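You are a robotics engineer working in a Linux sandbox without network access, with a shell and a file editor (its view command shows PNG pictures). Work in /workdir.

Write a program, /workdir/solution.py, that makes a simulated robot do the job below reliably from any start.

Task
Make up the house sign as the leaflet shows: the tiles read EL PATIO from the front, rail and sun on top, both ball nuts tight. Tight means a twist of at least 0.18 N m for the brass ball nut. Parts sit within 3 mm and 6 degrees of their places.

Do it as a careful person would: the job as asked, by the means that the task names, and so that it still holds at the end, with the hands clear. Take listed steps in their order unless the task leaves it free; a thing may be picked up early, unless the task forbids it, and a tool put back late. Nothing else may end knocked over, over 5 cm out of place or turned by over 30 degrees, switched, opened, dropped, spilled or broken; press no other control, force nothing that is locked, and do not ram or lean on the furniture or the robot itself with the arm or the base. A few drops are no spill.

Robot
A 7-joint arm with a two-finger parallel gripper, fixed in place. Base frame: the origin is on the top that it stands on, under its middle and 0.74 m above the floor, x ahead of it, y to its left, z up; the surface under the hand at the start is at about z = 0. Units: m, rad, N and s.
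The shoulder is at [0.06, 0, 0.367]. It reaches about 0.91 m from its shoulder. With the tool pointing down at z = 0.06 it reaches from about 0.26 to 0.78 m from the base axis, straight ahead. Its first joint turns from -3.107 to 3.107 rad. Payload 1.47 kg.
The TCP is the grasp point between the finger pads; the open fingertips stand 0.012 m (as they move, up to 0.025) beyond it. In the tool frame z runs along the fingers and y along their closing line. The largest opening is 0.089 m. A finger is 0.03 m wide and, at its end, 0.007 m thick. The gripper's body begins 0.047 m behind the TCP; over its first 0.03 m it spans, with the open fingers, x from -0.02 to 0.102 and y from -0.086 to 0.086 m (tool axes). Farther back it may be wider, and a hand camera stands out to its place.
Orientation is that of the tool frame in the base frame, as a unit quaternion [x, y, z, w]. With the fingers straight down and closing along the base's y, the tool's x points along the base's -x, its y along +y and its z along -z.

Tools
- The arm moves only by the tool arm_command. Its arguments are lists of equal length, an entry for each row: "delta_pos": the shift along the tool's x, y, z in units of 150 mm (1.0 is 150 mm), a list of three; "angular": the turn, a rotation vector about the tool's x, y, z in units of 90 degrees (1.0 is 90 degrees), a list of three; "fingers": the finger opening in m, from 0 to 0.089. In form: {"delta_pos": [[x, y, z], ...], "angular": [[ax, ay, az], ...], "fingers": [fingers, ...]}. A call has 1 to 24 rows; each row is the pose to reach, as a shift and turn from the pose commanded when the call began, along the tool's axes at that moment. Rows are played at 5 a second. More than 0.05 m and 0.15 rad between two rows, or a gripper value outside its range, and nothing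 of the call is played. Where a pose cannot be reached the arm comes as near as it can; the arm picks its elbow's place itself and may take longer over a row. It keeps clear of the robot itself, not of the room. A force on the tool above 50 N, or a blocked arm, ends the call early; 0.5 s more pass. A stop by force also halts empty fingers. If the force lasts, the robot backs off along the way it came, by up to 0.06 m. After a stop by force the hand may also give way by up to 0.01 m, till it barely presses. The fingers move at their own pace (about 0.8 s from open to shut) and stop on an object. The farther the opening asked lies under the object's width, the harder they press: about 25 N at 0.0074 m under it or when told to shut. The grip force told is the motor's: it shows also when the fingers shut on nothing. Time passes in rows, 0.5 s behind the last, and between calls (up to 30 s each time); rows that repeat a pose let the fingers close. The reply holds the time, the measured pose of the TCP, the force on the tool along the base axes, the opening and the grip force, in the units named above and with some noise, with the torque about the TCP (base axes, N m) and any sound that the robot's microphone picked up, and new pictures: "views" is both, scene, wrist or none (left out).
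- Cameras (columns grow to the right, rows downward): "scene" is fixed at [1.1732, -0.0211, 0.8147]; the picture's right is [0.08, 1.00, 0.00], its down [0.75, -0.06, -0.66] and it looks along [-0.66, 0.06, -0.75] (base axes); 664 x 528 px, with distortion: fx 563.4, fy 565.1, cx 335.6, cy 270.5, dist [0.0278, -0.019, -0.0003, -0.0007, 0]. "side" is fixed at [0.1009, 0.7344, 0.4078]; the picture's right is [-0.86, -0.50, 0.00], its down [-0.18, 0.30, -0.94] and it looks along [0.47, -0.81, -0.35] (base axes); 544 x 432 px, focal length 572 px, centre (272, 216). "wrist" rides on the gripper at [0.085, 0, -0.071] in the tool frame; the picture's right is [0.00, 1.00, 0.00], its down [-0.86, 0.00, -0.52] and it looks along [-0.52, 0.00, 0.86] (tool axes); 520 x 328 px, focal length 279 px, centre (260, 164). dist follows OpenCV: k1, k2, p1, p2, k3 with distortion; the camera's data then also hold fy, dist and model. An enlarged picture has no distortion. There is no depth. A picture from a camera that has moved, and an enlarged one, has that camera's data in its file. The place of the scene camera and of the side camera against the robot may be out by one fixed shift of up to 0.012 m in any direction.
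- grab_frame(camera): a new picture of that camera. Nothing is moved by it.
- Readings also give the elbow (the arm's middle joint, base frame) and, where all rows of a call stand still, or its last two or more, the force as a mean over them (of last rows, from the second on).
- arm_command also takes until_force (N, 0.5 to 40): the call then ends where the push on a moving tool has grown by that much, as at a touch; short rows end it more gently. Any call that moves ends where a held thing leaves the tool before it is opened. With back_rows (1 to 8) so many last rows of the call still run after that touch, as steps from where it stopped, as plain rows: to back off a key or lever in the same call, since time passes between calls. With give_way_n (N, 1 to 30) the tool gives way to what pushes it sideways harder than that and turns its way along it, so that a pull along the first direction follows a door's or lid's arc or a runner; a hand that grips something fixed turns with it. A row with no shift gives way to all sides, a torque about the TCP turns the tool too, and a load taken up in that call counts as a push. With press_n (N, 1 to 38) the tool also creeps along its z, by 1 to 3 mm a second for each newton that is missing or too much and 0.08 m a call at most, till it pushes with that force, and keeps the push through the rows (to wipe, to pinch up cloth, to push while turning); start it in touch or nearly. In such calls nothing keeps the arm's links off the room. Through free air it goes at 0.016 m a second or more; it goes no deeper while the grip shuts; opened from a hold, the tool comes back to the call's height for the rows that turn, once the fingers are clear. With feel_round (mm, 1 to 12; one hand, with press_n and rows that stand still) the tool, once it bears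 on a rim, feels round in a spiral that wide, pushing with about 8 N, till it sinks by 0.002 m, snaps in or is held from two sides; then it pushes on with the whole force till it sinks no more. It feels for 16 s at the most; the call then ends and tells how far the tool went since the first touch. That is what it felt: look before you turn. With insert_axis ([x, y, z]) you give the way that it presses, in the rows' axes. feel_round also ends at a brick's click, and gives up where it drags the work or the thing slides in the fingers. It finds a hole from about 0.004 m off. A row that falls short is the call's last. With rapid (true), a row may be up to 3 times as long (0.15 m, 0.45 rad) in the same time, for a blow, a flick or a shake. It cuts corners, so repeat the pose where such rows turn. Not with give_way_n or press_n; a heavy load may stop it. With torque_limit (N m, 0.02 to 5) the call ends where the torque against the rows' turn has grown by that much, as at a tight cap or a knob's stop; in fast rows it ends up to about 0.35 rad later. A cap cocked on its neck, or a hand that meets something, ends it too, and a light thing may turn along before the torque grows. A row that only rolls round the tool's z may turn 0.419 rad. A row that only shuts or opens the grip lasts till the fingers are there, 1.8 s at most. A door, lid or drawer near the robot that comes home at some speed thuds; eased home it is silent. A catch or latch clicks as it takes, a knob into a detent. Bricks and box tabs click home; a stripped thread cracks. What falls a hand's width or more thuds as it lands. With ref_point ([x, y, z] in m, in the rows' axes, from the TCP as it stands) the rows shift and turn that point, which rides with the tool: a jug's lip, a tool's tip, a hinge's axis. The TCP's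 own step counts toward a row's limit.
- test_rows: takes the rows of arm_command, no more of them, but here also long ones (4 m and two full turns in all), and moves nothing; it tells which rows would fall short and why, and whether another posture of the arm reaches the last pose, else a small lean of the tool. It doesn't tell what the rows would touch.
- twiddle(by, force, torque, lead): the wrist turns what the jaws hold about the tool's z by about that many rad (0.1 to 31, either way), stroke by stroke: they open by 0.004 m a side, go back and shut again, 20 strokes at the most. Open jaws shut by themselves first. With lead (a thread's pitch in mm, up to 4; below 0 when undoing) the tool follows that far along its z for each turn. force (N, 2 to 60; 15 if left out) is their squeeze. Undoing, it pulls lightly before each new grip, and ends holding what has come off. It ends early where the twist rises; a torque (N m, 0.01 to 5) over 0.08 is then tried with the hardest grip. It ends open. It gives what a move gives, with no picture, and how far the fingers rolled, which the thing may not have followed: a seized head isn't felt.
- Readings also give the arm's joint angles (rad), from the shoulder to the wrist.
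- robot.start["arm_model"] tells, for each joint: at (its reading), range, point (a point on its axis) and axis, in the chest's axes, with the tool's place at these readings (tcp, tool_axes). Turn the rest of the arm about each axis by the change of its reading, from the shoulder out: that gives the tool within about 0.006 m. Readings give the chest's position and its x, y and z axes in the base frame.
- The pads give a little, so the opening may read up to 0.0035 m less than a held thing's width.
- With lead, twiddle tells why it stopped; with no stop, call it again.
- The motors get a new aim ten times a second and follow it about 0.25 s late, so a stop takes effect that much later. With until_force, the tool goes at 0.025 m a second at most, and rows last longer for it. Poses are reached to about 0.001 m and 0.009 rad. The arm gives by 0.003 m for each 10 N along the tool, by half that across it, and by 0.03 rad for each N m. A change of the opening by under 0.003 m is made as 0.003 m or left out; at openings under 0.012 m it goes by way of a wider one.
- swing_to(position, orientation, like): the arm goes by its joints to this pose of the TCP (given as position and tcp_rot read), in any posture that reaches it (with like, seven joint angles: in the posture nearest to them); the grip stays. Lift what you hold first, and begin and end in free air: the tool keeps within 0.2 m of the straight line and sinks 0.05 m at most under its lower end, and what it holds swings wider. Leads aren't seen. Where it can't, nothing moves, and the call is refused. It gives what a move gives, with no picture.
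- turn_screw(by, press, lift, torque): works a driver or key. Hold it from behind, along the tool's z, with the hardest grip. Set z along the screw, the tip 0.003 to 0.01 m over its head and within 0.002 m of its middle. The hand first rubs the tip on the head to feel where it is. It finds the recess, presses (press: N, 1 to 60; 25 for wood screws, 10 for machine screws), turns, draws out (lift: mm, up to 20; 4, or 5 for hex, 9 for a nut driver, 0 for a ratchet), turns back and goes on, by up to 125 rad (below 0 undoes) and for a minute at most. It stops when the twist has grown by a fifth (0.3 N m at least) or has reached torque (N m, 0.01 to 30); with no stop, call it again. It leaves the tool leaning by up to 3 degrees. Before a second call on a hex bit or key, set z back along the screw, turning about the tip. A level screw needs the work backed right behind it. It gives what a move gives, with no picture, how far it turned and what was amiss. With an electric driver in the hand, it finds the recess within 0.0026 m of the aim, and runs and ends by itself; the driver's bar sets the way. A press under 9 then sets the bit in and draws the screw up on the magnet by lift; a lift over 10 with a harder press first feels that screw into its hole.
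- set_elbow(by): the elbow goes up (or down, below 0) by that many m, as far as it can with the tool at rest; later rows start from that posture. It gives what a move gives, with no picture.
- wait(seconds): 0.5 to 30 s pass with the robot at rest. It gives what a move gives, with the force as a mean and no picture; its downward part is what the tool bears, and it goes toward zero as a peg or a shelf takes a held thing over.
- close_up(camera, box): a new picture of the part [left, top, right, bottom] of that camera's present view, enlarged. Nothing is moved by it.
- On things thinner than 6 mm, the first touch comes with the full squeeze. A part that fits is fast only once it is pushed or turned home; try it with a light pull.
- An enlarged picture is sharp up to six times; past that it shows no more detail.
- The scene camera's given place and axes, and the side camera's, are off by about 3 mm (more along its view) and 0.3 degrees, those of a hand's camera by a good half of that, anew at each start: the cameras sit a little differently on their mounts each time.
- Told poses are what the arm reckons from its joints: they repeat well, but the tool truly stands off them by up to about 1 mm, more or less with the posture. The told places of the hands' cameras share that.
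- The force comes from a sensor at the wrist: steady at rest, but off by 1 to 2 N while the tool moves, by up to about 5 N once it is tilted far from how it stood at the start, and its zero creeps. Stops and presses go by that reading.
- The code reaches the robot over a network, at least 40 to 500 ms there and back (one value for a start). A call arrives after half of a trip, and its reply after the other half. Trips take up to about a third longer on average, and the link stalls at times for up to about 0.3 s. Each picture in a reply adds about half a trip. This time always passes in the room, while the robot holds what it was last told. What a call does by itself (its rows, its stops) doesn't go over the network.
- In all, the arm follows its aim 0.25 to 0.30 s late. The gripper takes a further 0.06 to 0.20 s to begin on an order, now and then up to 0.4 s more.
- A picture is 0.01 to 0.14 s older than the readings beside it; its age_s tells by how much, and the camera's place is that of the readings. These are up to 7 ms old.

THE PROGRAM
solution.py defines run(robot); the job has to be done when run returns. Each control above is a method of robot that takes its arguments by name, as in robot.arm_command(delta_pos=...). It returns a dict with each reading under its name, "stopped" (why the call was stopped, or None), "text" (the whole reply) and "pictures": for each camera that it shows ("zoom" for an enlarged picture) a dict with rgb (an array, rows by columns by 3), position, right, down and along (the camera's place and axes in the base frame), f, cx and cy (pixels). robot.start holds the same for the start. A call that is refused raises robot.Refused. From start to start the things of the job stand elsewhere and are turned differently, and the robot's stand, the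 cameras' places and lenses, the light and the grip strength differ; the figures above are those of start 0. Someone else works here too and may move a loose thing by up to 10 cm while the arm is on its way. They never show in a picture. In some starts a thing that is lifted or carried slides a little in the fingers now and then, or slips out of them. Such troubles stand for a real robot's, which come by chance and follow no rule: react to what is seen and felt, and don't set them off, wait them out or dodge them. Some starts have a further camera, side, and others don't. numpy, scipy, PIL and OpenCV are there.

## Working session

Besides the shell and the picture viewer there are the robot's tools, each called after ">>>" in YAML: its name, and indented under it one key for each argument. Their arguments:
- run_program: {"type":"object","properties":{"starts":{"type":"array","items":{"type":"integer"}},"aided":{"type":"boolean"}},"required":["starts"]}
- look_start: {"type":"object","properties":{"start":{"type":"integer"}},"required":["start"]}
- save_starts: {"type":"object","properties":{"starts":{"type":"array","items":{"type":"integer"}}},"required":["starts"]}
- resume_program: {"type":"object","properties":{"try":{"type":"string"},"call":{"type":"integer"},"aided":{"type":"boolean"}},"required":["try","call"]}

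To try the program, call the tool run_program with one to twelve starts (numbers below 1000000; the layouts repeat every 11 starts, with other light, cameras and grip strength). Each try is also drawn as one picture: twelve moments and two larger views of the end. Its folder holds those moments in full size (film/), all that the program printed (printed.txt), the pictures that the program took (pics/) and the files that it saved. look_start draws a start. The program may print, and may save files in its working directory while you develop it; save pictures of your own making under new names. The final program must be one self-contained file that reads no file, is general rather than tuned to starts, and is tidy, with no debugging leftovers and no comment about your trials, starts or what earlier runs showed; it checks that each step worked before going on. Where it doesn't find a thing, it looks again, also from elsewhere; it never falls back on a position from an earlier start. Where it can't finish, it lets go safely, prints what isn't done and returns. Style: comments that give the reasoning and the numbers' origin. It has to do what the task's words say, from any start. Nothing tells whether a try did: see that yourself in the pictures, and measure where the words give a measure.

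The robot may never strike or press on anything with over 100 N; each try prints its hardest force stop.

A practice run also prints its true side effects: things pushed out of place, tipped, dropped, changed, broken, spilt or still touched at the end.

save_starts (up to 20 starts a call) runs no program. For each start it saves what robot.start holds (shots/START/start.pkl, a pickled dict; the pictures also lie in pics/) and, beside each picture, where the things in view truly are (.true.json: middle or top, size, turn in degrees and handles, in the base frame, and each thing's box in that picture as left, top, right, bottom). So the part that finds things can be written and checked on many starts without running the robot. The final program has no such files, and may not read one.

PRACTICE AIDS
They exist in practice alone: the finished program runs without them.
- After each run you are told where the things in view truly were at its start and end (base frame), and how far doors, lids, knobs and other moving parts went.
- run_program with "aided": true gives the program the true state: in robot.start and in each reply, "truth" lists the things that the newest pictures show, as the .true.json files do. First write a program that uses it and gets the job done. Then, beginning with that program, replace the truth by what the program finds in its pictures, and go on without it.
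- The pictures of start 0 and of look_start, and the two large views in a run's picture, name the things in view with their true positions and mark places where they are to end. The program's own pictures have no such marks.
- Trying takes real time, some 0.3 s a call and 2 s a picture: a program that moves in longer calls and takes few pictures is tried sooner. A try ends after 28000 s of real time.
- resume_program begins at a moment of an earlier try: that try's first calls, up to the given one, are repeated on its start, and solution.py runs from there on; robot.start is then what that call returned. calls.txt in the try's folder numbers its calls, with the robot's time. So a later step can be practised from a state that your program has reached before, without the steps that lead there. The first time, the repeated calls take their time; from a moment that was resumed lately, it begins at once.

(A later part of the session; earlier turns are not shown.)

```bash
cd /workdir && cat src/c_vision.py src/c_search.py
```

```text
# --------------------------------------------------------------------------------------
# Pictures and outline fitting
# --------------------------------------------------------------------------------------

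# Colours are taken relative to the table's green in the same picture, which removes
# exposure and colour cast. So measured, (red, green, blue) is about (1, 1, 1) for the
# table, (0.4, 0.33, 0.4) for black iron, (0.9, 0.55, 0.5) for wood, (1.5, 0.9, 0.8) for
# the tiles' bare clay and (1.0, 0.7, 0.4) for brass. Each material below is a map from 0
# to 1, with its ramp set between the material and what may lie beside it.

def relative_colour(rgb):
    colour = cv2.GaussianBlur(rgb.astype(np.float32) + 1, (0, 0), 0.8)
    coarse = cv2.blur(colour, (7, 7))[::4, ::4].reshape(-1, 3)
    coarse = coarse[coarse[:, 1] > 0.6 * np.median(coarse[:, 1])]
    greenness = np.log(coarse[:, 1] / np.maximum(coarse[:, 0], 0.9 * coarse[:, 2]))
    table = coarse[greenness > np.percentile(greenness, 93) - 0.07]
    return colour / np.median(table, axis=0)


def ramp(value, nothing, full):
    return np.clip((value - nothing) / (full - nothing), 0, 1)


def sombre(red, green, blue):
    """Iron, wood, clay or brass against the table, even where the table lies in shadow."""
    return ramp(2.5 * green - 1.5 * np.maximum(red, blue), 0.95, 0.22)


def iron(red, green, blue):
    return ramp(green, 0.62, 0.42) * ramp((red + blue) / green, 2.1, 2.25) * ramp(red / blue, 1.5, 1.25)


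def brass(red, green, blue):
    return ramp(blue / green, 0.80, 0.66) * ramp(red / green, 1.1, 1.25)


def wood(red, green, blue):
    """Wood and clay, which differ only in brightness."""
    return ramp(red / green, 1.25, 1.45) * ramp(blue / green, 0.66, 0.78) * ramp(blue / green, 1.1, 1.0)


# The next four are left unclipped, so that an edge lies just where they fall most steeply.

def dusky(red, green, blue):
    """Iron against anything else."""
    return 1.3 * (1 - red)


def ruddy(red, green, blue):
    return 2.2 * (1 - green / red)


def golden(red, green, blue):
    return 2.0 * (1 - blue / red)


def glowing(red, green, blue):
    """The bare top of a tile against its stand."""
    return (2 * red - green) / 1.3


def clay(red, green, blue):
    return ramp(2 * red - green, 1.3, 1.8)


def steel(red, green, blue):
    return ramp(np.minimum(red, blue), 0.5, 1.3)


def paper(red, green, blue):
    return ramp(np.minimum(red, blue) / green, 1.02, 1.07) * ramp(green, 0.6, 0.8)


WEAKEST_EDGE = 0.2        # step in a material's map over four pixels


class View:
    """An undistorted picture and its camera; x runs right, y down and z along the view."""

    def __init__(self, picture, told, correction, tool, opening):
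        self.rgb = picture["rgb"]
        self.colour = relative_colour(self.rgb)
        self.f = picture["f"]
        self.middle = np.array([picture["cx"], picture["cy"]]) - 0.5    # in array indices
        self.size = np.array(self.rgb.shape[1::-1])
        self.told, self.pose, self.tool = told, told @ correction, tool
        self.hidden = placed(tool, finger_shape(opening))

    def project(self, points, pose=None):
        """Pixels and depths of points."""
        pose = self.pose if pose is None else pose
        local = (points - pose[:3, 3]) @ pose[:3, :3]
        depth = np.maximum(local[..., 2], 0.004)
        return self.middle + self.f * local[..., :2] / depth[..., None], depth

    def map(self, material):
        return material(*cv2.split(self.colour))

    def shows(self, pixels, border=2):
        return np.all((pixels >= border) & (pixels <= self.size - 1 - border), axis=-1)

    def hull(self, solid):
        """Indices and pixels of a solid's outline, and the outward normals of its sides."""
        pixels = self.project(solid)[0]
        index = cv2.convexHull(pixels.astype(np.float32), returnPoints=False)[:, 0]
        corners = pixels[index]
        sides = np.roll(corners, -1, axis=0) - corners
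        normals = sides[:, ::-1] * [1, -1] / (np.linalg.norm(sides, axis=1)[:, None] + 1e-9)
        return index, corners, normals

    def cover(self, solids):
        """Mask of the pixels that the solids cover."""
        mask = np.zeros(self.rgb.shape[:2], np.uint8)
        for solid in solids:
            corners = np.clip(self.hull(solid)[1], -2e4, 2e4)
            cv2.fillConvexPoly(mask, np.round(corners * 8).astype(np.int32), 1, shift=3)
        return mask


def sample(image, pixels):
    """Bilinear values of an image at a grid of pixels."""
    pixels = pixels.astype(np.float32)
    return cv2.remap(image, pixels[..., 0], pixels[..., 1], cv2.INTER_LINEAR,
                     borderMode=cv2.BORDER_REPLICATE)


def within(hull, pixels, margin=0.0):
    _, corners, normals = hull
    return (pixels @ normals.T - np.sum(corners * normals, axis=1)).max(axis=1) < margin


def outline(view, solids, blockers, spacing=5):
    """Points on the joint outline of convex solids, leaving out what blockers overlap.

    A point is given by two vertices and its share of the way between them, so that it
    moves with the model. Returns these, and the point's outward normal in the picture.
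    """
    hulls = [view.hull(solid) for solid in solids]
    others = [view.hull(solid) for solid in list(blockers) + view.hidden]
    found, offset = [], 0
    for solid, hull in zip(solids, hulls):
        index, corners, normals = hull
        after = np.roll(index, -1)
        lengths = np.linalg.norm(np.roll(corners, -1, axis=0) - corners, axis=1)
        ends = np.cumsum(lengths)
        way = np.arange(spacing / 2, min(ends[-1], 2e4), spacing)
        side = np.searchsorted(ends, way)
        share = 1 - (ends[side] - way) / lengths[side]
        points = solid[index[side]] * (1 - share[:, None]) + solid[after[side]] * share[:, None]
        pixels = view.project(points)[0]
        free = view.shows(pixels, 4)
        for other in hulls:
            if other is not hull:
                free &= ~within(other, pixels + 2 * normals[side])
        for other in others:
            free &= ~within(other, pixels, 4)
        found.append(np.column_stack([index[side] + offset, after[side] + offset, share,
                                      normals[side]])[free])
        offset += len(solid)
    found = np.vstack(found)
    return found[:, 0].astype(int), found[:, 1].astype(int), found[:, 2:3], found[:, 3:]


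def nearest_edges(image, pixels, normals, reach):
    """How many pixels along each normal the image falls most steeply, and by how much."""
    half = int(np.ceil(reach.max())) + 4
    steps = np.arange(-half, half + 1)
    profiles = sample(image, pixels[:, None] + steps[None, :, None] * normals[:, None])
    fall = profiles[:, :-4] - profiles[:, 4:]
    steps = steps[2:-2]
    liking = fall * np.exp(-0.5 * (steps / reach[:, None]) ** 2) * (np.abs(steps) <= reach[:, None])
    liking = liking[:, 1:-1] * (fall[:, 1:-1] >= np.maximum(fall[:, :-2], fall[:, 2:]))
    rows, best = np.arange(len(fall)), np.argmax(liking, axis=1) + 1
    before, peak, after = (fall[rows, best + k] for k in (-1, 0, 1))
    bend = np.minimum(before + after - 2 * peak, -1e-6)      # a parabola finds the peak between pixels
    return steps[best] + np.clip(0.5 * (before - after) / bend, -1, 1), peak * (liking.max(axis=1) > 0)


def fit_outline(views, model, leeway, material, reach, blockers=(), camera=None):
    """Fit a model's outline to the edges in the views, searching ever more narrowly.

    model(values, view) gives the solids; the values start at zero and are expected within
    their leeway. camera(values, view) may give the camera's pose. Returns the values and
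    the share of the outline that then lies on an edge, short sides counting like long ones.
    """
    leeway = np.array(leeway, float)
    values = np.zeros(len(leeway))
    images = [cv2.GaussianBlur(view.map(material), (0, 0), 1.2) for view in views]

    def pixels_of(trial, view, first, second, share):
        vertices = np.vstack(model(trial, view))
        points = vertices[first] * (1 - share) + vertices[second] * share
        return view.project(points, camera(trial, view) if camera else None)

    agreement = 0.0
    for width in np.geomspace(reach, 0.0008, 7):
        misses, slopes, scales, votes, total = [], [], [], [], 0.0
        for view, image in zip(views, images):
            if camera:
                view.pose = camera(values, view)
            *points, normals = outline(view, model(values, view), blockers)
            if len(normals) == 0:
                continue
            pixels, depth = pixels_of(values, view, *points)
            size = depth / view.f
            miss, strength = nearest_edges(image, pixels, normals, np.clip(width / size, 2.5, 90))
            good = strength > WEAKEST_EDGE
            slope = [np.sum((pixels_of(values + step, view, *points)[0] - pixels) * normals, axis=1)
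                     for step in np.diag(leeway * 1e-3)]
            misses.append((miss * size)[good])
            slopes.append((np.array(slope).T * size[:, None] * 1e3)[good])
            scales.append(np.maximum(size, width / 3)[good])
            vote = 1 / (np.sum(normals @ normals.T > 0.9, axis=1) + 5)
            votes.append(vote[good])
            total += vote.sum()
        if sum(map(len, misses)) < 12:
            return values, 0.0
        miss, slope, scale = np.concatenate(misses), np.vstack(slopes), np.concatenate(scales)
        step = np.zeros(len(values))
        for _ in range(8):       # least squares with Cauchy weights, so that stray edges count little
            weight = 1 / (scale ** 2 + (miss - slope @ step) ** 2)
            weighted = slope.T * weight
            step = np.linalg.solve(weighted @ slope + np.eye(len(step)),
                                   weighted @ miss - values / leeway)
        values = values + step * leeway
        agreement = np.concatenate(votes) @ (np.abs(miss - slope @ step) < scale + 0.0003) / total
    return values, agreement


# --------------------------------------------------------------------------------------
# Coarse search: a thing's plan is slid and turned over level slices of the pictures
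# --------------------------------------------------------------------------------------

CELL = 0.003


def flanks(x, y):
    """A rectangle (ranges or half widths, as for box) and its mirror images in x and y."""
    return [box(x, y, 0) * [sx, sy, 1] for sx in (-1, 1) for sy in (-1, 1)]


def surround(x, y, near=0.010, far=0.022):
    return flanks((x + near, x + far), y + far) + flanks(x + far, (y + near, y + far))


def tile_tops(sign):
    return [carry(slot, box(0.015, 0.004, 0)) * [1, sign, 1] for slot in SLOTS]


# A plan is a list of layers: material, height, weight, and where that material should be
# (or, with a negative weight, should not be). A perfect match scores about 1.
FRAME_PLAN = [(iron, 0.025, 0.5, flanks(0.205, 0.008)),
              (iron, 0.010, 0.5, flanks(about(0.15, 0.012), (0.02, 0.042))),
              (iron, 0.010, -0.7, flanks(0.12, (0.03, 0.05)))]
RAIL_PLAN = [(iron, 0.012, 1.0, flanks(0.213, 0.009)), (iron, 0.012, -0.7, flanks(0.2, (0.022, 0.035))),
             (iron, 0.012, -0.2, flanks((0.22, 0.245), 0.009))]
EMPTY_STAND_PLAN = [(wood, 0.010, 1.0, flanks(0.076, 0.060)), (wood, 0.010, -1.0, surround(0.078, 0.063))]
TILE_STAND_PLAN = EMPTY_STAND_PLAN + [(clay, 0.087, 0.4, tile_tops(1)), (clay, 0.087, -0.4, tile_tops(-1))]
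SUN_PLAN = [(wood, 0.010, 0.6, flanks(0.028, 0.023)), (wood, 0.010, -0.6, surround(0.030, 0.025)),
            (brass, 0.048, 0.6, flanks(0.022, 0.003)), (brass, 0.048, -0.4, flanks(0.02, (0.010, 0.018)))]
NUT_PLAN = [(brass, BALL_MIDDLE, 1.0, flanks(0.008, 0.008)),
            (brass, BALL_MIDDLE, -1.0, surround(0.012, 0.012)),
            (wood, BALL_MIDDLE, -0.5, surround(0.012, 0.012))]
LEAFLET_PLAN = [(paper, 0.0, 0.4, [box(0.2, (LEAFLET_FOOT + 0.003, LEAFLET_FOOT + 0.03), 0)]),
                (paper, 0.0, -0.4, [box(0.2, (LEAFLET_FOOT - 0.03, LEAFLET_FOOT - 0.003), 0)]),
                (paper, LEAFLET_HEIGHT / 2, 0.6, [box(0.205, (-0.06, 0.0), 0)]),
                (paper, LEAFLET_HEIGHT / 2, -0.6, flanks((0.215, 0.24), 0.04))]


def search(views, plan, region, yaws, known):
    """The best place for a plan in a region (x and y ranges), as a score and a pose.

    What the known solids or the fingers cover in a picture is left out of it.
    """
    half = int(max(np.linalg.norm(patch[:, :2], axis=1).max()
                   for layer in plan for patch in layer[3]) / CELL) + 2
    xs, ys = (np.arange(low - half * CELL, high + half * CELL, CELL) for low, high in region)
    grid = np.stack(np.meshgrid(xs, ys, 0.0), axis=-1)[:, :, 0]
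    open_parts = [1 - cv2.dilate(view.cover(list(known) + view.hidden), np.ones((3, 3))) for view in views]
    slices = {}
    for material, height, _, _ in plan:
        if (material, height) not in slices:
            total, seen = 0.0, 0.0
            for view, open_part in zip(views, open_parts):
                pixels = view.project(grid + height * UP)[0]
                usable = sample(open_part, pixels) * view.shows(pixels)
                total, seen = total + usable * sample(view.map(material), pixels), seen + usable
            slices[material, height] = (total / np.maximum(seen, 1)).astype(np.float32)

    best = np.full((len(ys) - 2 * half, len(xs) - 2 * half), -np.inf)
    best_yaw = np.zeros(best.shape)
    for yaw in yaws:
        kernels = dict.fromkeys(slices, 0.0)
        for material, height, weight, patches in plan:
            mask = np.zeros((2 * half + 1, 2 * half + 1), np.uint8)
            for patch in placed(turn(z=yaw), patches):
                corners = cv2.convexHull(np.round((patch[:, :2] / CELL + half) * 16).astype(np.int32))
                cv2.fillConvexPoly(mask, corners, 1, shift=4)
            kernels[material, height] += weight * mask / mask.sum()
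        score = sum(cv2.matchTemplate(slices[key], kernel.astype(np.float32), cv2.TM_CCORR)
                    for key, kernel in kernels.items())
        best_yaw[score > best] = yaw
        best = np.maximum(best, score)

    row, column = np.unravel_index(np.argmax(best), best.shape)
    return best[row, column], on_table(xs[column + half], ys[row + half], best_yaw[row, column])


def fit_on_table(views, shape, pose, material, reach, blockers=(), turning=0.1):
    """Refine where a thing stands; returns its pose and the outline's agreement."""
    def moved(values):
        return shift(*pose[:3, 3]) @ on_table(*values) @ shift(*-pose[:3, 3]) @ pose

    values, agreement = fit_outline(views, lambda values, _: placed(moved(values), shape),
                                    [reach, reach, turning], material, reach, blockers)
    return moved(values), agreement
```

```bash
cd /workdir && cat src/d_arm.py src/e_reading.py build.py
```

```text
# --------------------------------------------------------------------------------------
# The arm
# --------------------------------------------------------------------------------------

def pose_from(position, axes):
    pose = shift(*position)
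    pose[:3, :3] = Rotation.from_matrix(np.column_stack(axes)).as_matrix()
    return pose


def camera_pose(picture):
    return pose_from(picture["position"], [picture["right"], picture["down"], picture["along"]])


class Kinematics:
    """The robot's model of its arm, used to tell beforehand what it reaches and where it passes."""

    def __init__(self, start):
        model, chest = start["arm_model"], np.array(start["chest position"])
        self.reference = np.array(model["at"])
        self.lowest, self.highest = np.array(model["range"]).T + [[0.04], [-0.04]]
        self.lowest[3] = 0.57          # the elbow is straight at 0.4, and the tool sluggish near that
        self.points = np.array(model["point"]) + chest
        self.axes = np.array(model["axis"]) / np.linalg.norm(model["axis"], axis=1)[:, None]
        self.tool = pose_from(model["tcp"] + chest, model["tool_axes"])

    def forward(self, joints):
        """The tool's pose, and a point and the axis of each joint."""
        pose, points, axes = np.eye(4), [], []
        for point, axis, angle in zip(self.points, self.axes, joints - self.reference):
            points.append(carry(pose, point))
            axes.append(pose[:3, :3] @ axis)
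            step = turn(*axis * angle)
            step[:3, 3] = point - step[:3, :3] @ point
            pose = pose @ step
        return pose @ self.tool, np.array(points), np.array(axes)

    def azimuth(self, point):
        return np.arctan2(*(point - self.points[0])[1::-1])

    def solve(self, goal, joints=None, reserve=0.08):
        """Joints for a tool pose, with the elbow on top; None where it is out of reach.

        Plans keep a reserve from the joints' limits, which later corrections may use up.
        """
        if joints is None:
            azimuth = self.azimuth(carry(goal, [0, 0, -0.25]))      # of the wrist
            joints = np.array([azimuth, 0.4, 0, 1.8, 0, 1.0, wrapped(azimuth - heading(goal))])
        for _ in range(40):        # damped Newton steps; a radian counts as 0.3 m
            pose, points, axes = self.forward(joints)
            miss = np.append(goal[:3, 3] - pose[:3, 3], 0.3 * rotation_vector(goal @ inverse(pose)))
            slope = np.vstack([np.cross(axes, pose[:3, 3] - points).T, 0.3 * axes.T])
            back = slope.T @ np.linalg.inv(slope @ slope.T + 1e-4 * np.eye(6))
            step = back @ miss - (np.eye(7) - back @ slope)[2] * 0.5 * joints[2]
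            before = joints
            joints = np.clip(joints + step * 0.3 / max(0.3, np.abs(step).max()),
                             self.lowest + reserve, self.highest - reserve)
            if np.abs(joints - before).max() < 5e-4:
                break
        return joints if np.linalg.norm(miss) < 0.0008 else None

    def limb_spheres(self, joints):
        """Generous spheres round the wrist and the forearm."""
        _, points, axes = self.forward(joints)
        middles = [points[5] - back * axes[4] for back in np.arange(0, 0.35, 0.04)]
        middles += [points[6] - back * axes[6] for back in (0.04, 0.08)]
        return np.column_stack([middles, np.full(len(middles), 0.065)])


class Hand:
    """Moves the tool and the fingers, and takes pictures with the hand camera."""

    def __init__(self, robot):
        self.robot = robot
        self.arm = Kinematics(robot.start)
        self.note(robot.start)
        self.aim, self.fingers = self.pose, min(self.opening, FULLY_OPEN)
        self.picture = robot.start["pictures"]["wrist"]
        self.mount = inverse(self.arm.tool) @ camera_pose(self.picture)
        self.correction = np.eye(4)
        self.gripped = None            # the opening at which a part is held

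    def note(self, reply):
        self.pose = pose_from(reply["position"], Rotation.from_quat(reply["tcp_rot"]).as_matrix().T)
        self.joints, self.opening = np.array(reply["joint angles"]), reply["opening"]
        self.force, self.torque = np.array(reply["force"]), np.array(reply["ft_torque"])
        return reply

    def check_grip(self):
        """The opening is steady to 0.5 mm while a part is held, so a change means a slip."""
        if self.gripped and abs(self.opening - self.gripped) > 0.0015:
            self.gripped = None
            raise Mishap("it slipped")

    def rows(self, poses, **options):
        """Play poses along a line as rows; returns why the call was stopped, or None.

        Rows count from the pose last commanded, which is not told and so is tracked here.
        After a touch it lies on the line, as far on as the tool got.
        """
        steps = [inverse(self.aim) @ pose for pose in poses]
        reply = self.note(self.robot.arm_command(
            delta_pos=[(step[:3, 3] / 0.15).tolist() for step in steps],
            angular=[(rotation_vector(step) / (90 * DEG)).tolist() for step in steps],
            fingers=[float(self.fingers)] * len(steps), **options))
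        line, made = steps[-1][:3, 3], (inverse(self.aim) @ self.pose)[:3, 3]
        share = made @ line / (line @ line + 1e-12) if reply["stopped"] else 1.0
        self.aim = between(self.aim, poses[-1], share)
        if np.greater(gap(self.aim, self.pose), (0.003, 0.04)).any():      # a row fell short
            self.aim = self.pose
        self.check_grip()
        return reply["stopped"]

    def move(self, goal, step=0.03, **options):
        """Go straight to a pose in rows of that length; returns why it was stopped, or None."""
        distance, angle = gap(self.aim, goal)
        count = int(np.ceil(max(distance / step, angle / 0.1) - 1e-6))
        poses = [between(self.aim, goal, share) for share in np.linspace(0, 1, count + 1)[1:]]
        for first in range(0, count, 24):
            stopped = self.rows(poses[first:first + 24], **options)
            if stopped:
                return stopped
        return None

    def swing(self, goal, joints, splits=3):
        """Go to a pose by the joints. A swing that the robot finds too wide is made in halves."""
        try:
            reply = self.note(self.robot.swing_to(position=goal[:3, 3].tolist(), like=joints.tolist(),
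                                                  orientation=Rotation.from_matrix(goal[:3, :3]).as_quat().tolist()))
        except self.robot.Refused as refusal:
            log("refused", refusal)  # dev
            if splits == 0:
                raise Trouble(f"a swing was refused ({refusal})") from refusal
            half_way = (self.joints + joints) / 2
            return (self.swing(self.arm.forward(half_way)[0], half_way, splits - 1)
                    or self.swing(goal, joints, splits - 1))
        self.aim = self.pose if reply["stopped"] else goal
        self.check_grip()
        return reply["stopped"]

    def set_fingers(self, opening):
        self.fingers, self.gripped = opening, None
        self.rows([self.aim] * 2)

    def rest(self):
        self.note(self.robot.wait(seconds=0.5))

    def look(self, point=None, zoom=1):
        """A picture, enlarged round a point if asked."""
        self.rest()
        if zoom == 1:
            picture = self.robot.grab_frame(camera="wrist")["pictures"]["wrist"]
        else:
            size = np.array(self.picture["rgb"].shape[1::-1])
            local = carry(inverse(self.pose @ self.mount), point)
            half = size / 2 / zoom
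            middle = np.clip(size / 2 + self.picture["f"] * local[:2] / local[2], half, size - half)
            box = np.append(middle - half, middle + half).tolist()
            picture = self.robot.close_up(camera="wrist", box=box)["pictures"]["zoom"]
        told = camera_pose(picture)
        return View(picture, told, self.correction, told @ inverse(self.mount), self.opening)
# --------------------------------------------------------------------------------------
# Reading the tiles
# --------------------------------------------------------------------------------------

# Each motif is a list of brush strokes: colour, width and path, in mm from the middle of
# the tile's foot as seen from the front.
BLUE, YELLOW, RED, GREEN = (0.2, 0.22, 0.55), (0.95, 0.8, 0.15), (0.85, 0.25, 0.15), (0.25, 0.5, 0.25)
MOTIFS = {
    "E": [(BLUE, 5, [(7, 56), (-4, 56), (-4, 21), (7, 21)]), (BLUE, 5, [(-4, 39), (5, 39)])],
    "L": [(BLUE, 5, [(-4, 56), (-4, 21), (7, 21)])],
    "P": [(BLUE, 5, [(-6, 21), (-6, 56), (3, 56), (8, 51), (8, 42), (3, 37), (-6, 37)])],
    "A": [(BLUE, 5, [(-8, 21), (0, 56), (8, 21)]), (BLUE, 5, [(-5, 30), (5, 30)])],
    "T": [(BLUE, 5, [(-7, 56), (7, 56)]), (BLUE, 5, [(0, 56), (0, 21)])],
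    "I": [(BLUE, 5, [(0, 21), (0, 56)])],
    "O": [(BLUE, 5, [(-3, 21), (3, 21), (7, 26), (7, 51), (3, 56), (-3, 56), (-7, 51), (-7, 26), (-3, 21)])],
    "lemon": [(YELLOW, 22, [(0, 30), (0, 35)]), (GREEN, 6, [(-10, 55), (-4, 55)]), (GREEN, 6, [(3, 51), (10, 51)])],
    "flower": [(RED, 26, [(0, 38), (0, 38)]), (YELLOW, 8, [(0, 38), (0, 38)])],
}


def painted(strokes):
    """A motif on white, a pixel to the millimetre, from x = -13 to 13 and z = 17 to 58, short of the rail."""
    image = np.ones((42, 27, 3), np.float32)
    for colour, width, path in strokes:
        cv2.polylines(image, [np.array(path, np.int32) + [13, -17]], False, colour, width)
    return cv2.GaussianBlur(image, (0, 0), 1.0)


def face_of(view, tile):
    """The tile's face as if seen squarely, with a margin for error all round the motif."""
    grid = np.stack(np.meshgrid(np.arange(-16, 17), -4.0, np.arange(12, 64), indexing="ij"), axis=-1)
    face = sample(view.rgb.astype(np.float32), view.project(carry(tile.pose, grid[:, 0].swapaxes(0, 1) / 1000))[0])
    return face / np.percentile(face, 85, axis=(0, 1)).astype(np.float32)


def likeness(face, motif):
    return cv2.matchTemplate(face, painted(MOTIFS[motif]), cv2.TM_CCOEFF_NORMED).max()
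import sys,re
final='final' in sys.argv
names=['a_head','b_shapes','c_vision','c_search','d_arm','e_reading','f_bench','g_job']
parts=[open(f'/workdir/src/{n}.py').read().strip('\n') for n in names]
if final:
    parts=['\n'.join(l for l in p.split('\n') if not l.rstrip().endswith('# dev')) for p in parts]
else:
    parts.append(open('/workdir/src/z_dev.py').read().strip('\n'))
    parts+=[open(a).read() for a in sys.argv[1:]]
open('/workdir/solution.py','w').write('\n\n\n'.join(parts)+'\n')
compile(open('/workdir/solution.py').read(),'solution.py','exec')
```

```bash
cd /workdir && cat src/f_bench.py
```

```text
# --------------------------------------------------------------------------------------
# The bench: what stands where, and how the hand gets about among it
# --------------------------------------------------------------------------------------

# How each kind of thing is looked for: its shape, the solids whose outline is fitted and
# their material, its plan, the turn after which it looks the same, and how many there are.
Kind = namedtuple("Kind", "shape outline material plan period count")
KINDS = {
    "leaflet": Kind(LEAFLET, LEAFLET_BOARD, paper, LEAFLET_PLAN, 360, 1),
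    "frame": Kind(FRAME + THREADS, FRAME, sombre, FRAME_PLAN, 180, 1),
    "rail": Kind(RAIL, RAIL, dusky, RAIL_PLAN, 180, 1),
    "tile stand": Kind(TILE_STAND, TILE_STAND, ruddy, TILE_STAND_PLAN, 360, 2),
    "sun stand": Kind(SUN_STAND, SUN_STAND, ruddy, SUN_PLAN, 180, 1),
    "nut": Kind(NUT, NUT_AS_SEEN, golden, NUT_PLAN, 1, 2),
}
# How a fallen part may come to rest; a nut may also stay on the base of a stand.
RESTS = {"rail": [np.eye(4), RAIL_LYING, HALF_TURN @ RAIL_LYING],
         "nut": [raised(rest, height) for height in (0, 0.012) for rest in
                 [np.eye(4)] + [turn(z=yaw * DEG) @ NUT_LYING for yaw in range(0, 360, 45)]]}
LEAST_SCORE = 0.6          # true finds score over 0.7, look-alikes under 0.5
WORKPLACE = (0.08, 0.98), (-0.70, 0.55)

# Survey stops: distance and azimuth from the shoulder, and lean. The second round looks
# from between the stops of the first. Their height clears the leaflet by 0.1 m.
SURVEY_HEIGHT = 0.39
SURVEY_ROUNDS = [
    [on_table(0.06, 0, azimuth * DEG) @ shift(radius, 0, SURVEY_HEIGHT) @ pointing_down(0, lean * DEG)
     for radius, azimuth, lean in stops]
    for stops in ([(0.36, 45, 22), (0.38, 8, 22), (0.40, -30, 22), (0.64, -38, 31), (0.66, -8, 31), (0.52, 20, 22)],
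                  [(0.48, 62, 10), (0.30, 25, 10), (0.30, -12, 10), (0.50, -55, 10), (0.62, -22, 10), (0.62, 4, 10)])]
LONGEST_SLIDE = 0.025      # so much lower a part may come to hang in the fingers

ORIENTATIONS = [pointing_down(yaw * DEG, lean * DEG, roll * DEG) for yaw in range(0, 360, 15)
                for lean in range(-30, 46, 15) for roll in range(-30, 31, 15)]
HAND_SPHERES = spheres(HAND) + [0, 0, 0, 0.003]      # its measures are rougher than the fingers'


def facing(yaw):
    """A liking for orientations: upright above all, and with the camera's side toward yaw."""
    return lambda orientation: np.cos(heading(orientation) - yaw) - 12 * orientation[2, 2]


def turned_toward(pose, yaw):
    """Of a pose and its half turn, the one that heads more nearly that way."""
    return pose if np.cos(heading(pose) - yaw) > 0 else pose @ HALF_TURN


class Bench:
    def __init__(self, hand):
        self.hand, self.arm = hand, hand.arm
        self.things = [Thing("plinth", PLINTH, np.eye(4))]
        self.first_solids = []

    def named(self, name):
        return [thing for thing in self.things if thing.name == name]

    def held_by(self, holder):
        return [thing for thing in self.things if thing.holder is holder]

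    def besides(self, *things):
        return [thing for thing in self.things if thing not in things]

    def is_free(self, part, pose):
        """Whether the part would have ample room at that pose, and be safely on the table.

        The table lies square to the frame, and reaches at least as far as things first stood.
        """
        frame, = self.named("frame")
        used, wanted = (carry(inverse(frame.pose), np.vstack(solids))[:, :2]
                        for solids in (self.first_solids, placed(pose, part.shape)))
        return (np.all((wanted > used.min(axis=0)) & (wanted < used.max(axis=0)))
                and clearance(moved_spheres(pose, part.spheres), self.besides(part)) >= AMPLE)

    # Getting about

    def room(self, tool, joints, opening, ignored=None, slides=(0.0,)):
        """The clearance of the hand, the arm and whatever the hand holds, slid down by so much."""
        load = self.held_by(self.hand)
        balls = [moved_spheres(tool, HAND_SPHERES), moved_spheres(tool, finger_spheres(round(opening, 3))),
                 self.arm.limb_spheres(joints)]
        balls = np.vstack(balls + [moved_spheres(raised(tool @ thing.place, -slide), thing.spheres)
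                                   for thing in load for slide in slides])
        return min(np.min(balls[:, 2] - balls[:, 3]), clearance(balls, self.besides(ignored, *load)))

    def room_at(self, joints):
        return self.room(self.arm.forward(joints)[0], joints, self.hand.opening, slides=(0.0, LONGEST_SLIDE))

    def is_clear(self, first, last, needed):
        """Whether the way between two postures, straight in the joints, has that much room.

        From an end that is itself tighter, the room need only grow step by step.
        """
        count = int(np.abs(last - first).max() / 0.05) + 2
        growth = 0.001 * np.arange(count) - 0.003
        least = np.minimum(self.room_at(first) + growth, self.room_at(last) + growth[::-1]).clip(0, needed)
        return all(self.room_at(joints) > need for joints, need in zip(np.linspace(first, last, count), least))

    def ways_up(self, pose, joints):
        """Heights and postures straight above a pose, as far up as the way is clear."""
        needed = min(0.02, self.room_at(joints)) - 0.004
        ways = [(0.0, joints)]
        for rise in np.arange(0.04, 0.3, 0.04):
            joints = self.arm.solve(raised(pose, rise), joints)
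            if joints is None or self.room_at(joints) < needed:
                break
            ways.append((rise, joints))
        return ways

    def unfold(self):
        """Go up to a survey stop, with the elbow on top.

        The elbow may be far to one side or folded against the plinth. The robot keeps clear of
        itself better than the spheres can tell, so this swing is left to it, in one piece.
        """
        hand = self.hand
        hand.move(raised(hand.aim, SURVEY_HEIGHT - hand.aim[2, 3]))
        for stop in SURVEY_ROUNDS[0]:
            with suppress(Trouble):
                hand.swing(stop, self.arm.solve(stop), splits=0)
                return

    def way_to(self, goal):
        """The lowest clear way, as the rise at its start, the drop at its end and the posture before that."""
        final = self.arm.solve(goal)
        if final is None:
            final = self.arm.solve(goal, reserve=0.0)
        if final is None:
            return None
        ways = sorted(product(self.ways_up(self.hand.aim, self.hand.joints), self.ways_up(goal, final)),
                      key=lambda way: way[0][0] + way[1][0])
        for needed, ((up, first), (down, last)) in product((0.02, 0.008), ways):
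            if self.is_clear(first, last, needed):
                log("travel", up, down, needed, goal[:3, 3], final)  # dev
                return up, down, last
        return None

    def travel(self, goal):
        """Rise as far as need be, swing over and come down on the goal.

        Swinging by the joints also keeps the elbow on top, where the clearances assume it.
        """
        hand = self.hand
        if np.less(gap(hand.aim, goal), (0.01, 0.1)).all():
            hand.move(goal)
            return
        way = self.way_to(goal)
        if way is None:
            log("unfold")  # dev
            self.unfold()
            way = self.way_to(goal)
        if way is None:
            raise Trouble("there is no clear way for the arm")
        up, down, posture = way
        stopped = hand.move(raised(hand.aim, up)) or hand.swing(raised(goal, down), posture) or hand.move(goal)
        if stopped:
            raise Trouble(f"the arm was stopped on its way ({stopped})")

    def look_at(self, point, distance, liking, zoom=1):
        """A picture of a point, from the best-liked orientation that is within reach and clear."""
        for orientation in sorted(ORIENTATIONS, key=liking, reverse=True):
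            pose = shift(*point - carry(orientation @ self.hand.mount, distance * UP)) @ orientation
            joints = self.arm.solve(pose)
            if joints is not None and self.room_at(joints) > 0.025:
                self.travel(pose)
                return self.hand.look(point, zoom)
        raise Trouble("there is no place to look from")

    def look_from_front(self, point, back, distance):
        """A picture of what stands round a point, looking toward back as far as the reach allows."""
        def frontal(orientation):
            return min((orientation @ self.hand.mount)[:3, 2] @ back, 0.55) - 0.3 * orientation[2, 2]

        return self.look_at(point, distance, frontal, distance / 0.15)

    def views_of(self, thing):
        """Pictures of a thing, taken as they are asked for: from here, then from other sides."""
        if thing.name == "rail":       # only a view from the side shows both its ends
            for angle in (-90, 90):
                yield self.look_at(thing.middle, 0.33, facing(heading(thing.pose) + angle * DEG))
            return
        zoom = np.clip(0.15 / np.ptp(thing.bounds, axis=0).max(), 1, 2.5)
        yield self.hand.look(thing.middle, zoom)
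        for angle in (70, -70, 0):
            yield self.look_at(thing.middle, 0.25, facing(self.arm.azimuth(thing.middle) + angle * DEG), zoom)

    def tour(self, stops):
        """Pictures from survey stops, taken as they are asked for."""
        for stop in stops:
            self.travel(stop)
            yield self.hand.look()

    # Finding things

    def survey(self):
        """Look over the table and find everything; where something is missing, look again."""
        views = []
        self.unfold()
        for stops in SURVEY_ROUNDS:
            del self.things[1:]
            views += self.tour(stops)
            missing = self.find_all(views)
            if not missing:
                self.first_solids = solids_of(self.things[1:])
                return
        raise Trouble(f"found no {missing}")

    def find_all(self, views):
        """Find the things from the largest down; returns the name of one that is missing."""
        known = PLINTH[:1]
        for name, kind in KINDS.items():
            yaws = np.arange(0, kind.period, 3) * DEG
            for _ in range(kind.count):
                score, pose = search(views, kind.plan, WORKPLACE, yaws, known)
                log("found", name, score, pose[:2, 3], heading(pose) / DEG)  # dev
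                if score < LEAST_SCORE:
                    return name
                thing = Thing(name, kind.shape, pose)
                self.things.append(thing)
                if name == "tile stand":
                    self.things += [Thing("tile", TILE, slot, thing) for slot in SLOTS]
                if name == "sun stand":
                    self.things.append(Thing("sun", SUN, SUN_SLOT, thing))
                self.refine(thing, views, 0.06 if name == "leaflet" else 0.012)
                known = known + placed(thing.pose, kind.outline) + solids_of(self.held_by(thing))
        # The front of the sign is the side that the leaflet and the tiles face.
        front = np.angle(sum(np.exp(1j * heading(thing.pose))
                             for thing in self.named("leaflet") + self.named("tile stand")))
        for thing in self.named("frame") + self.named("rail") + self.named("sun stand"):
            thing.place = turned_toward(thing.place, front)
        return None

    def find_again(self, thing):
        """Find a thing that was moved or fell: near its last place first, then all over the table."""
        kind, point = KINDS[thing.name], thing.position * [1, 1, 0]
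        plan = EMPTY_STAND_PLAN if thing.name == "tile stand" else kind.plan
        reach = 0.6 if thing.name == "nut" else 0.14        # a nut rolls
        region = [np.clip(about(middle, reach), *limits) for middle, limits in zip(point, WORKPLACE)]
        self.hand.set_fingers(FULLY_OPEN)
        nearby = (self.look_at(point, 0.40, facing(self.arm.azimuth(point) + angle * DEG)) for angle in (0, 70, -70))
        for view in chain(nearby, *map(self.tour, SURVEY_ROUNDS)):
            score, pose = search([view], plan, region, np.arange(0, min(kind.period, 180), 3) * DEG,
                                 self.blockers(thing, *self.held_by(thing)))
            log("again", thing.name, score, pose[:2, 3], heading(pose) / DEG)  # dev
            keep("again " + thing.name, view)  # dev
            if score > LEAST_SCORE and self.settle(thing, turned_toward(pose, heading(thing.pose))):
                return
        raise Trouble(f"the {thing.name} is gone")

    def settle(self, thing, pose):
        """Tell from two sides how a thing rests about that place; returns whether it is there."""
        kind, thing.place = KINDS[thing.name], pose
        views = list(islice(self.views_of(thing), 3))
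        keep("settle " + thing.name, (views, pose))  # dev
        fits = [fit_on_table(views, kind.outline, pose @ rest, kind.material, 0.015, self.blockers(thing))
                for rest in RESTS.get(thing.name, [np.eye(4)])]
        thing.place, agreement = max(fits, key=lambda fit: fit[1])
        log("settle", thing.name, np.round([fit[1] for fit in fits], 2), thing.middle, thing.pose[:3, 2])  # dev
        return agreement > 0.5

    def blockers(self, *things):
        """The solids that may hide, or lie behind, the outline of these things."""
        others = self.besides(self.things[0], *things)
        return PLINTH[:1] + [solid for thing in others for solid in placed(
            thing.pose, LEAFLET_BOARD if thing.name == "leaflet" else thing.shape)]

    def refine(self, thing, views, reach, needed=0.0):
        """Fit a thing that stands on the table to the views; returns whether it agrees that well."""
        kind = KINDS[thing.name]
        turning = 1e-4 if thing.name == "nut" and thing.upright else 0.1      # a round thing shows no turn
        pose, agreement = fit_on_table(views, kind.outline, thing.pose, kind.material, reach,
                                       self.blockers(thing), turning)
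        log("refine", thing.name, agreement, pose[:3, 3], heading(pose) / DEG)  # dev
        if agreement >= needed:
            thing.place = pose
        return agreement >= needed

    def measure(self, part, view, reach):
        """Fit a part that sits in a holder to the view; returns its pose and the agreement."""
        outline, material = {"rail": (RAIL, dusky), "nut": (NUT_AS_SEEN, golden), "sun": (SUN, golden)}.get(
            part.name, (TILE_TOP, glowing))
        pose, agreement = fit_on_table([view], outline, part.pose, material, reach, turning=0.01)
        log("measure", part.name, agreement, (inverse(part.pose) @ pose)[:2, 3] * 1000)  # dev
        return pose, agreement

    def calibrate(self):
        """Find the frame closely, and with it how the camera sits on its mount.

        Seen with the hand turned three ways, the camera's error moves the frame three ways,
        so the two can be told apart.
        """
        frame, = self.named("frame")
        views = []
        for end, turns in ((0.17, (-100, 0, 100)), (-0.17, (100, 0, -100))):
            point = carry(frame.pose, [end, 0, 0.03])
            views += [self.look_at(point, 0.27, facing(self.arm.azimuth(point) + angle * DEG), 2)
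                      for angle in turns]

        def correction(values):
            return shift(*values[3:6]) @ turn(*values[6:])

        # The outline brings the model near; the bright screw heads then give the sharper fix.
        for shape, material in ((FRAME, sombre), (SCREW_HEADS, steel)):
            values, agreement = fit_outline(
                views, lambda values, _: placed(frame.pose @ on_table(*values[:3]), shape),
                [0.005, 0.005, 0.02] + [0.002] * 3 + [0.004] * 3, material, 0.006, self.blockers(frame),
                lambda values, view: view.told @ correction(values))
            log("calibrate", agreement, values * 1000)  # dev
            if agreement < 0.5:
                raise Trouble("the frame could not be measured")
            frame.place = frame.pose @ on_table(*values[:3])
        self.hand.correction = correction(values)

    def read_tiles(self, wanted):
        """Name the tiles by their motifs, sharing out the wanted ones as they fit best."""
        tiles = self.named("tile")
        scores = np.zeros((len(tiles), len(wanted)))
        for distance in (0.27, 0.22, 0.32):
            for stand in self.named("tile stand"):
                view = self.look_from_front(stand.position + 0.05 * UP, stand.pose[:3, 1], distance)
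                self.refine(stand, [view], 0.008)
                for tile in self.held_by(stand):
                    face = face_of(view, tile)
                    keep("face", face)  # dev
                    scores[tiles.index(tile)] = [likeness(face, motif) for motif in wanted]
            rows, columns = linear_sum_assignment(scores, maximize=True)
            log("read", [wanted[column] for column in columns], scores[rows, columns], "\n", scores.round(2))  # dev
            if scores[rows, columns].min() > 0.5:
                for row, column in zip(rows, columns):
                    tiles[row].name = wanted[column] + " tile"
                return
        raise Trouble("the tiles could not be read")
```

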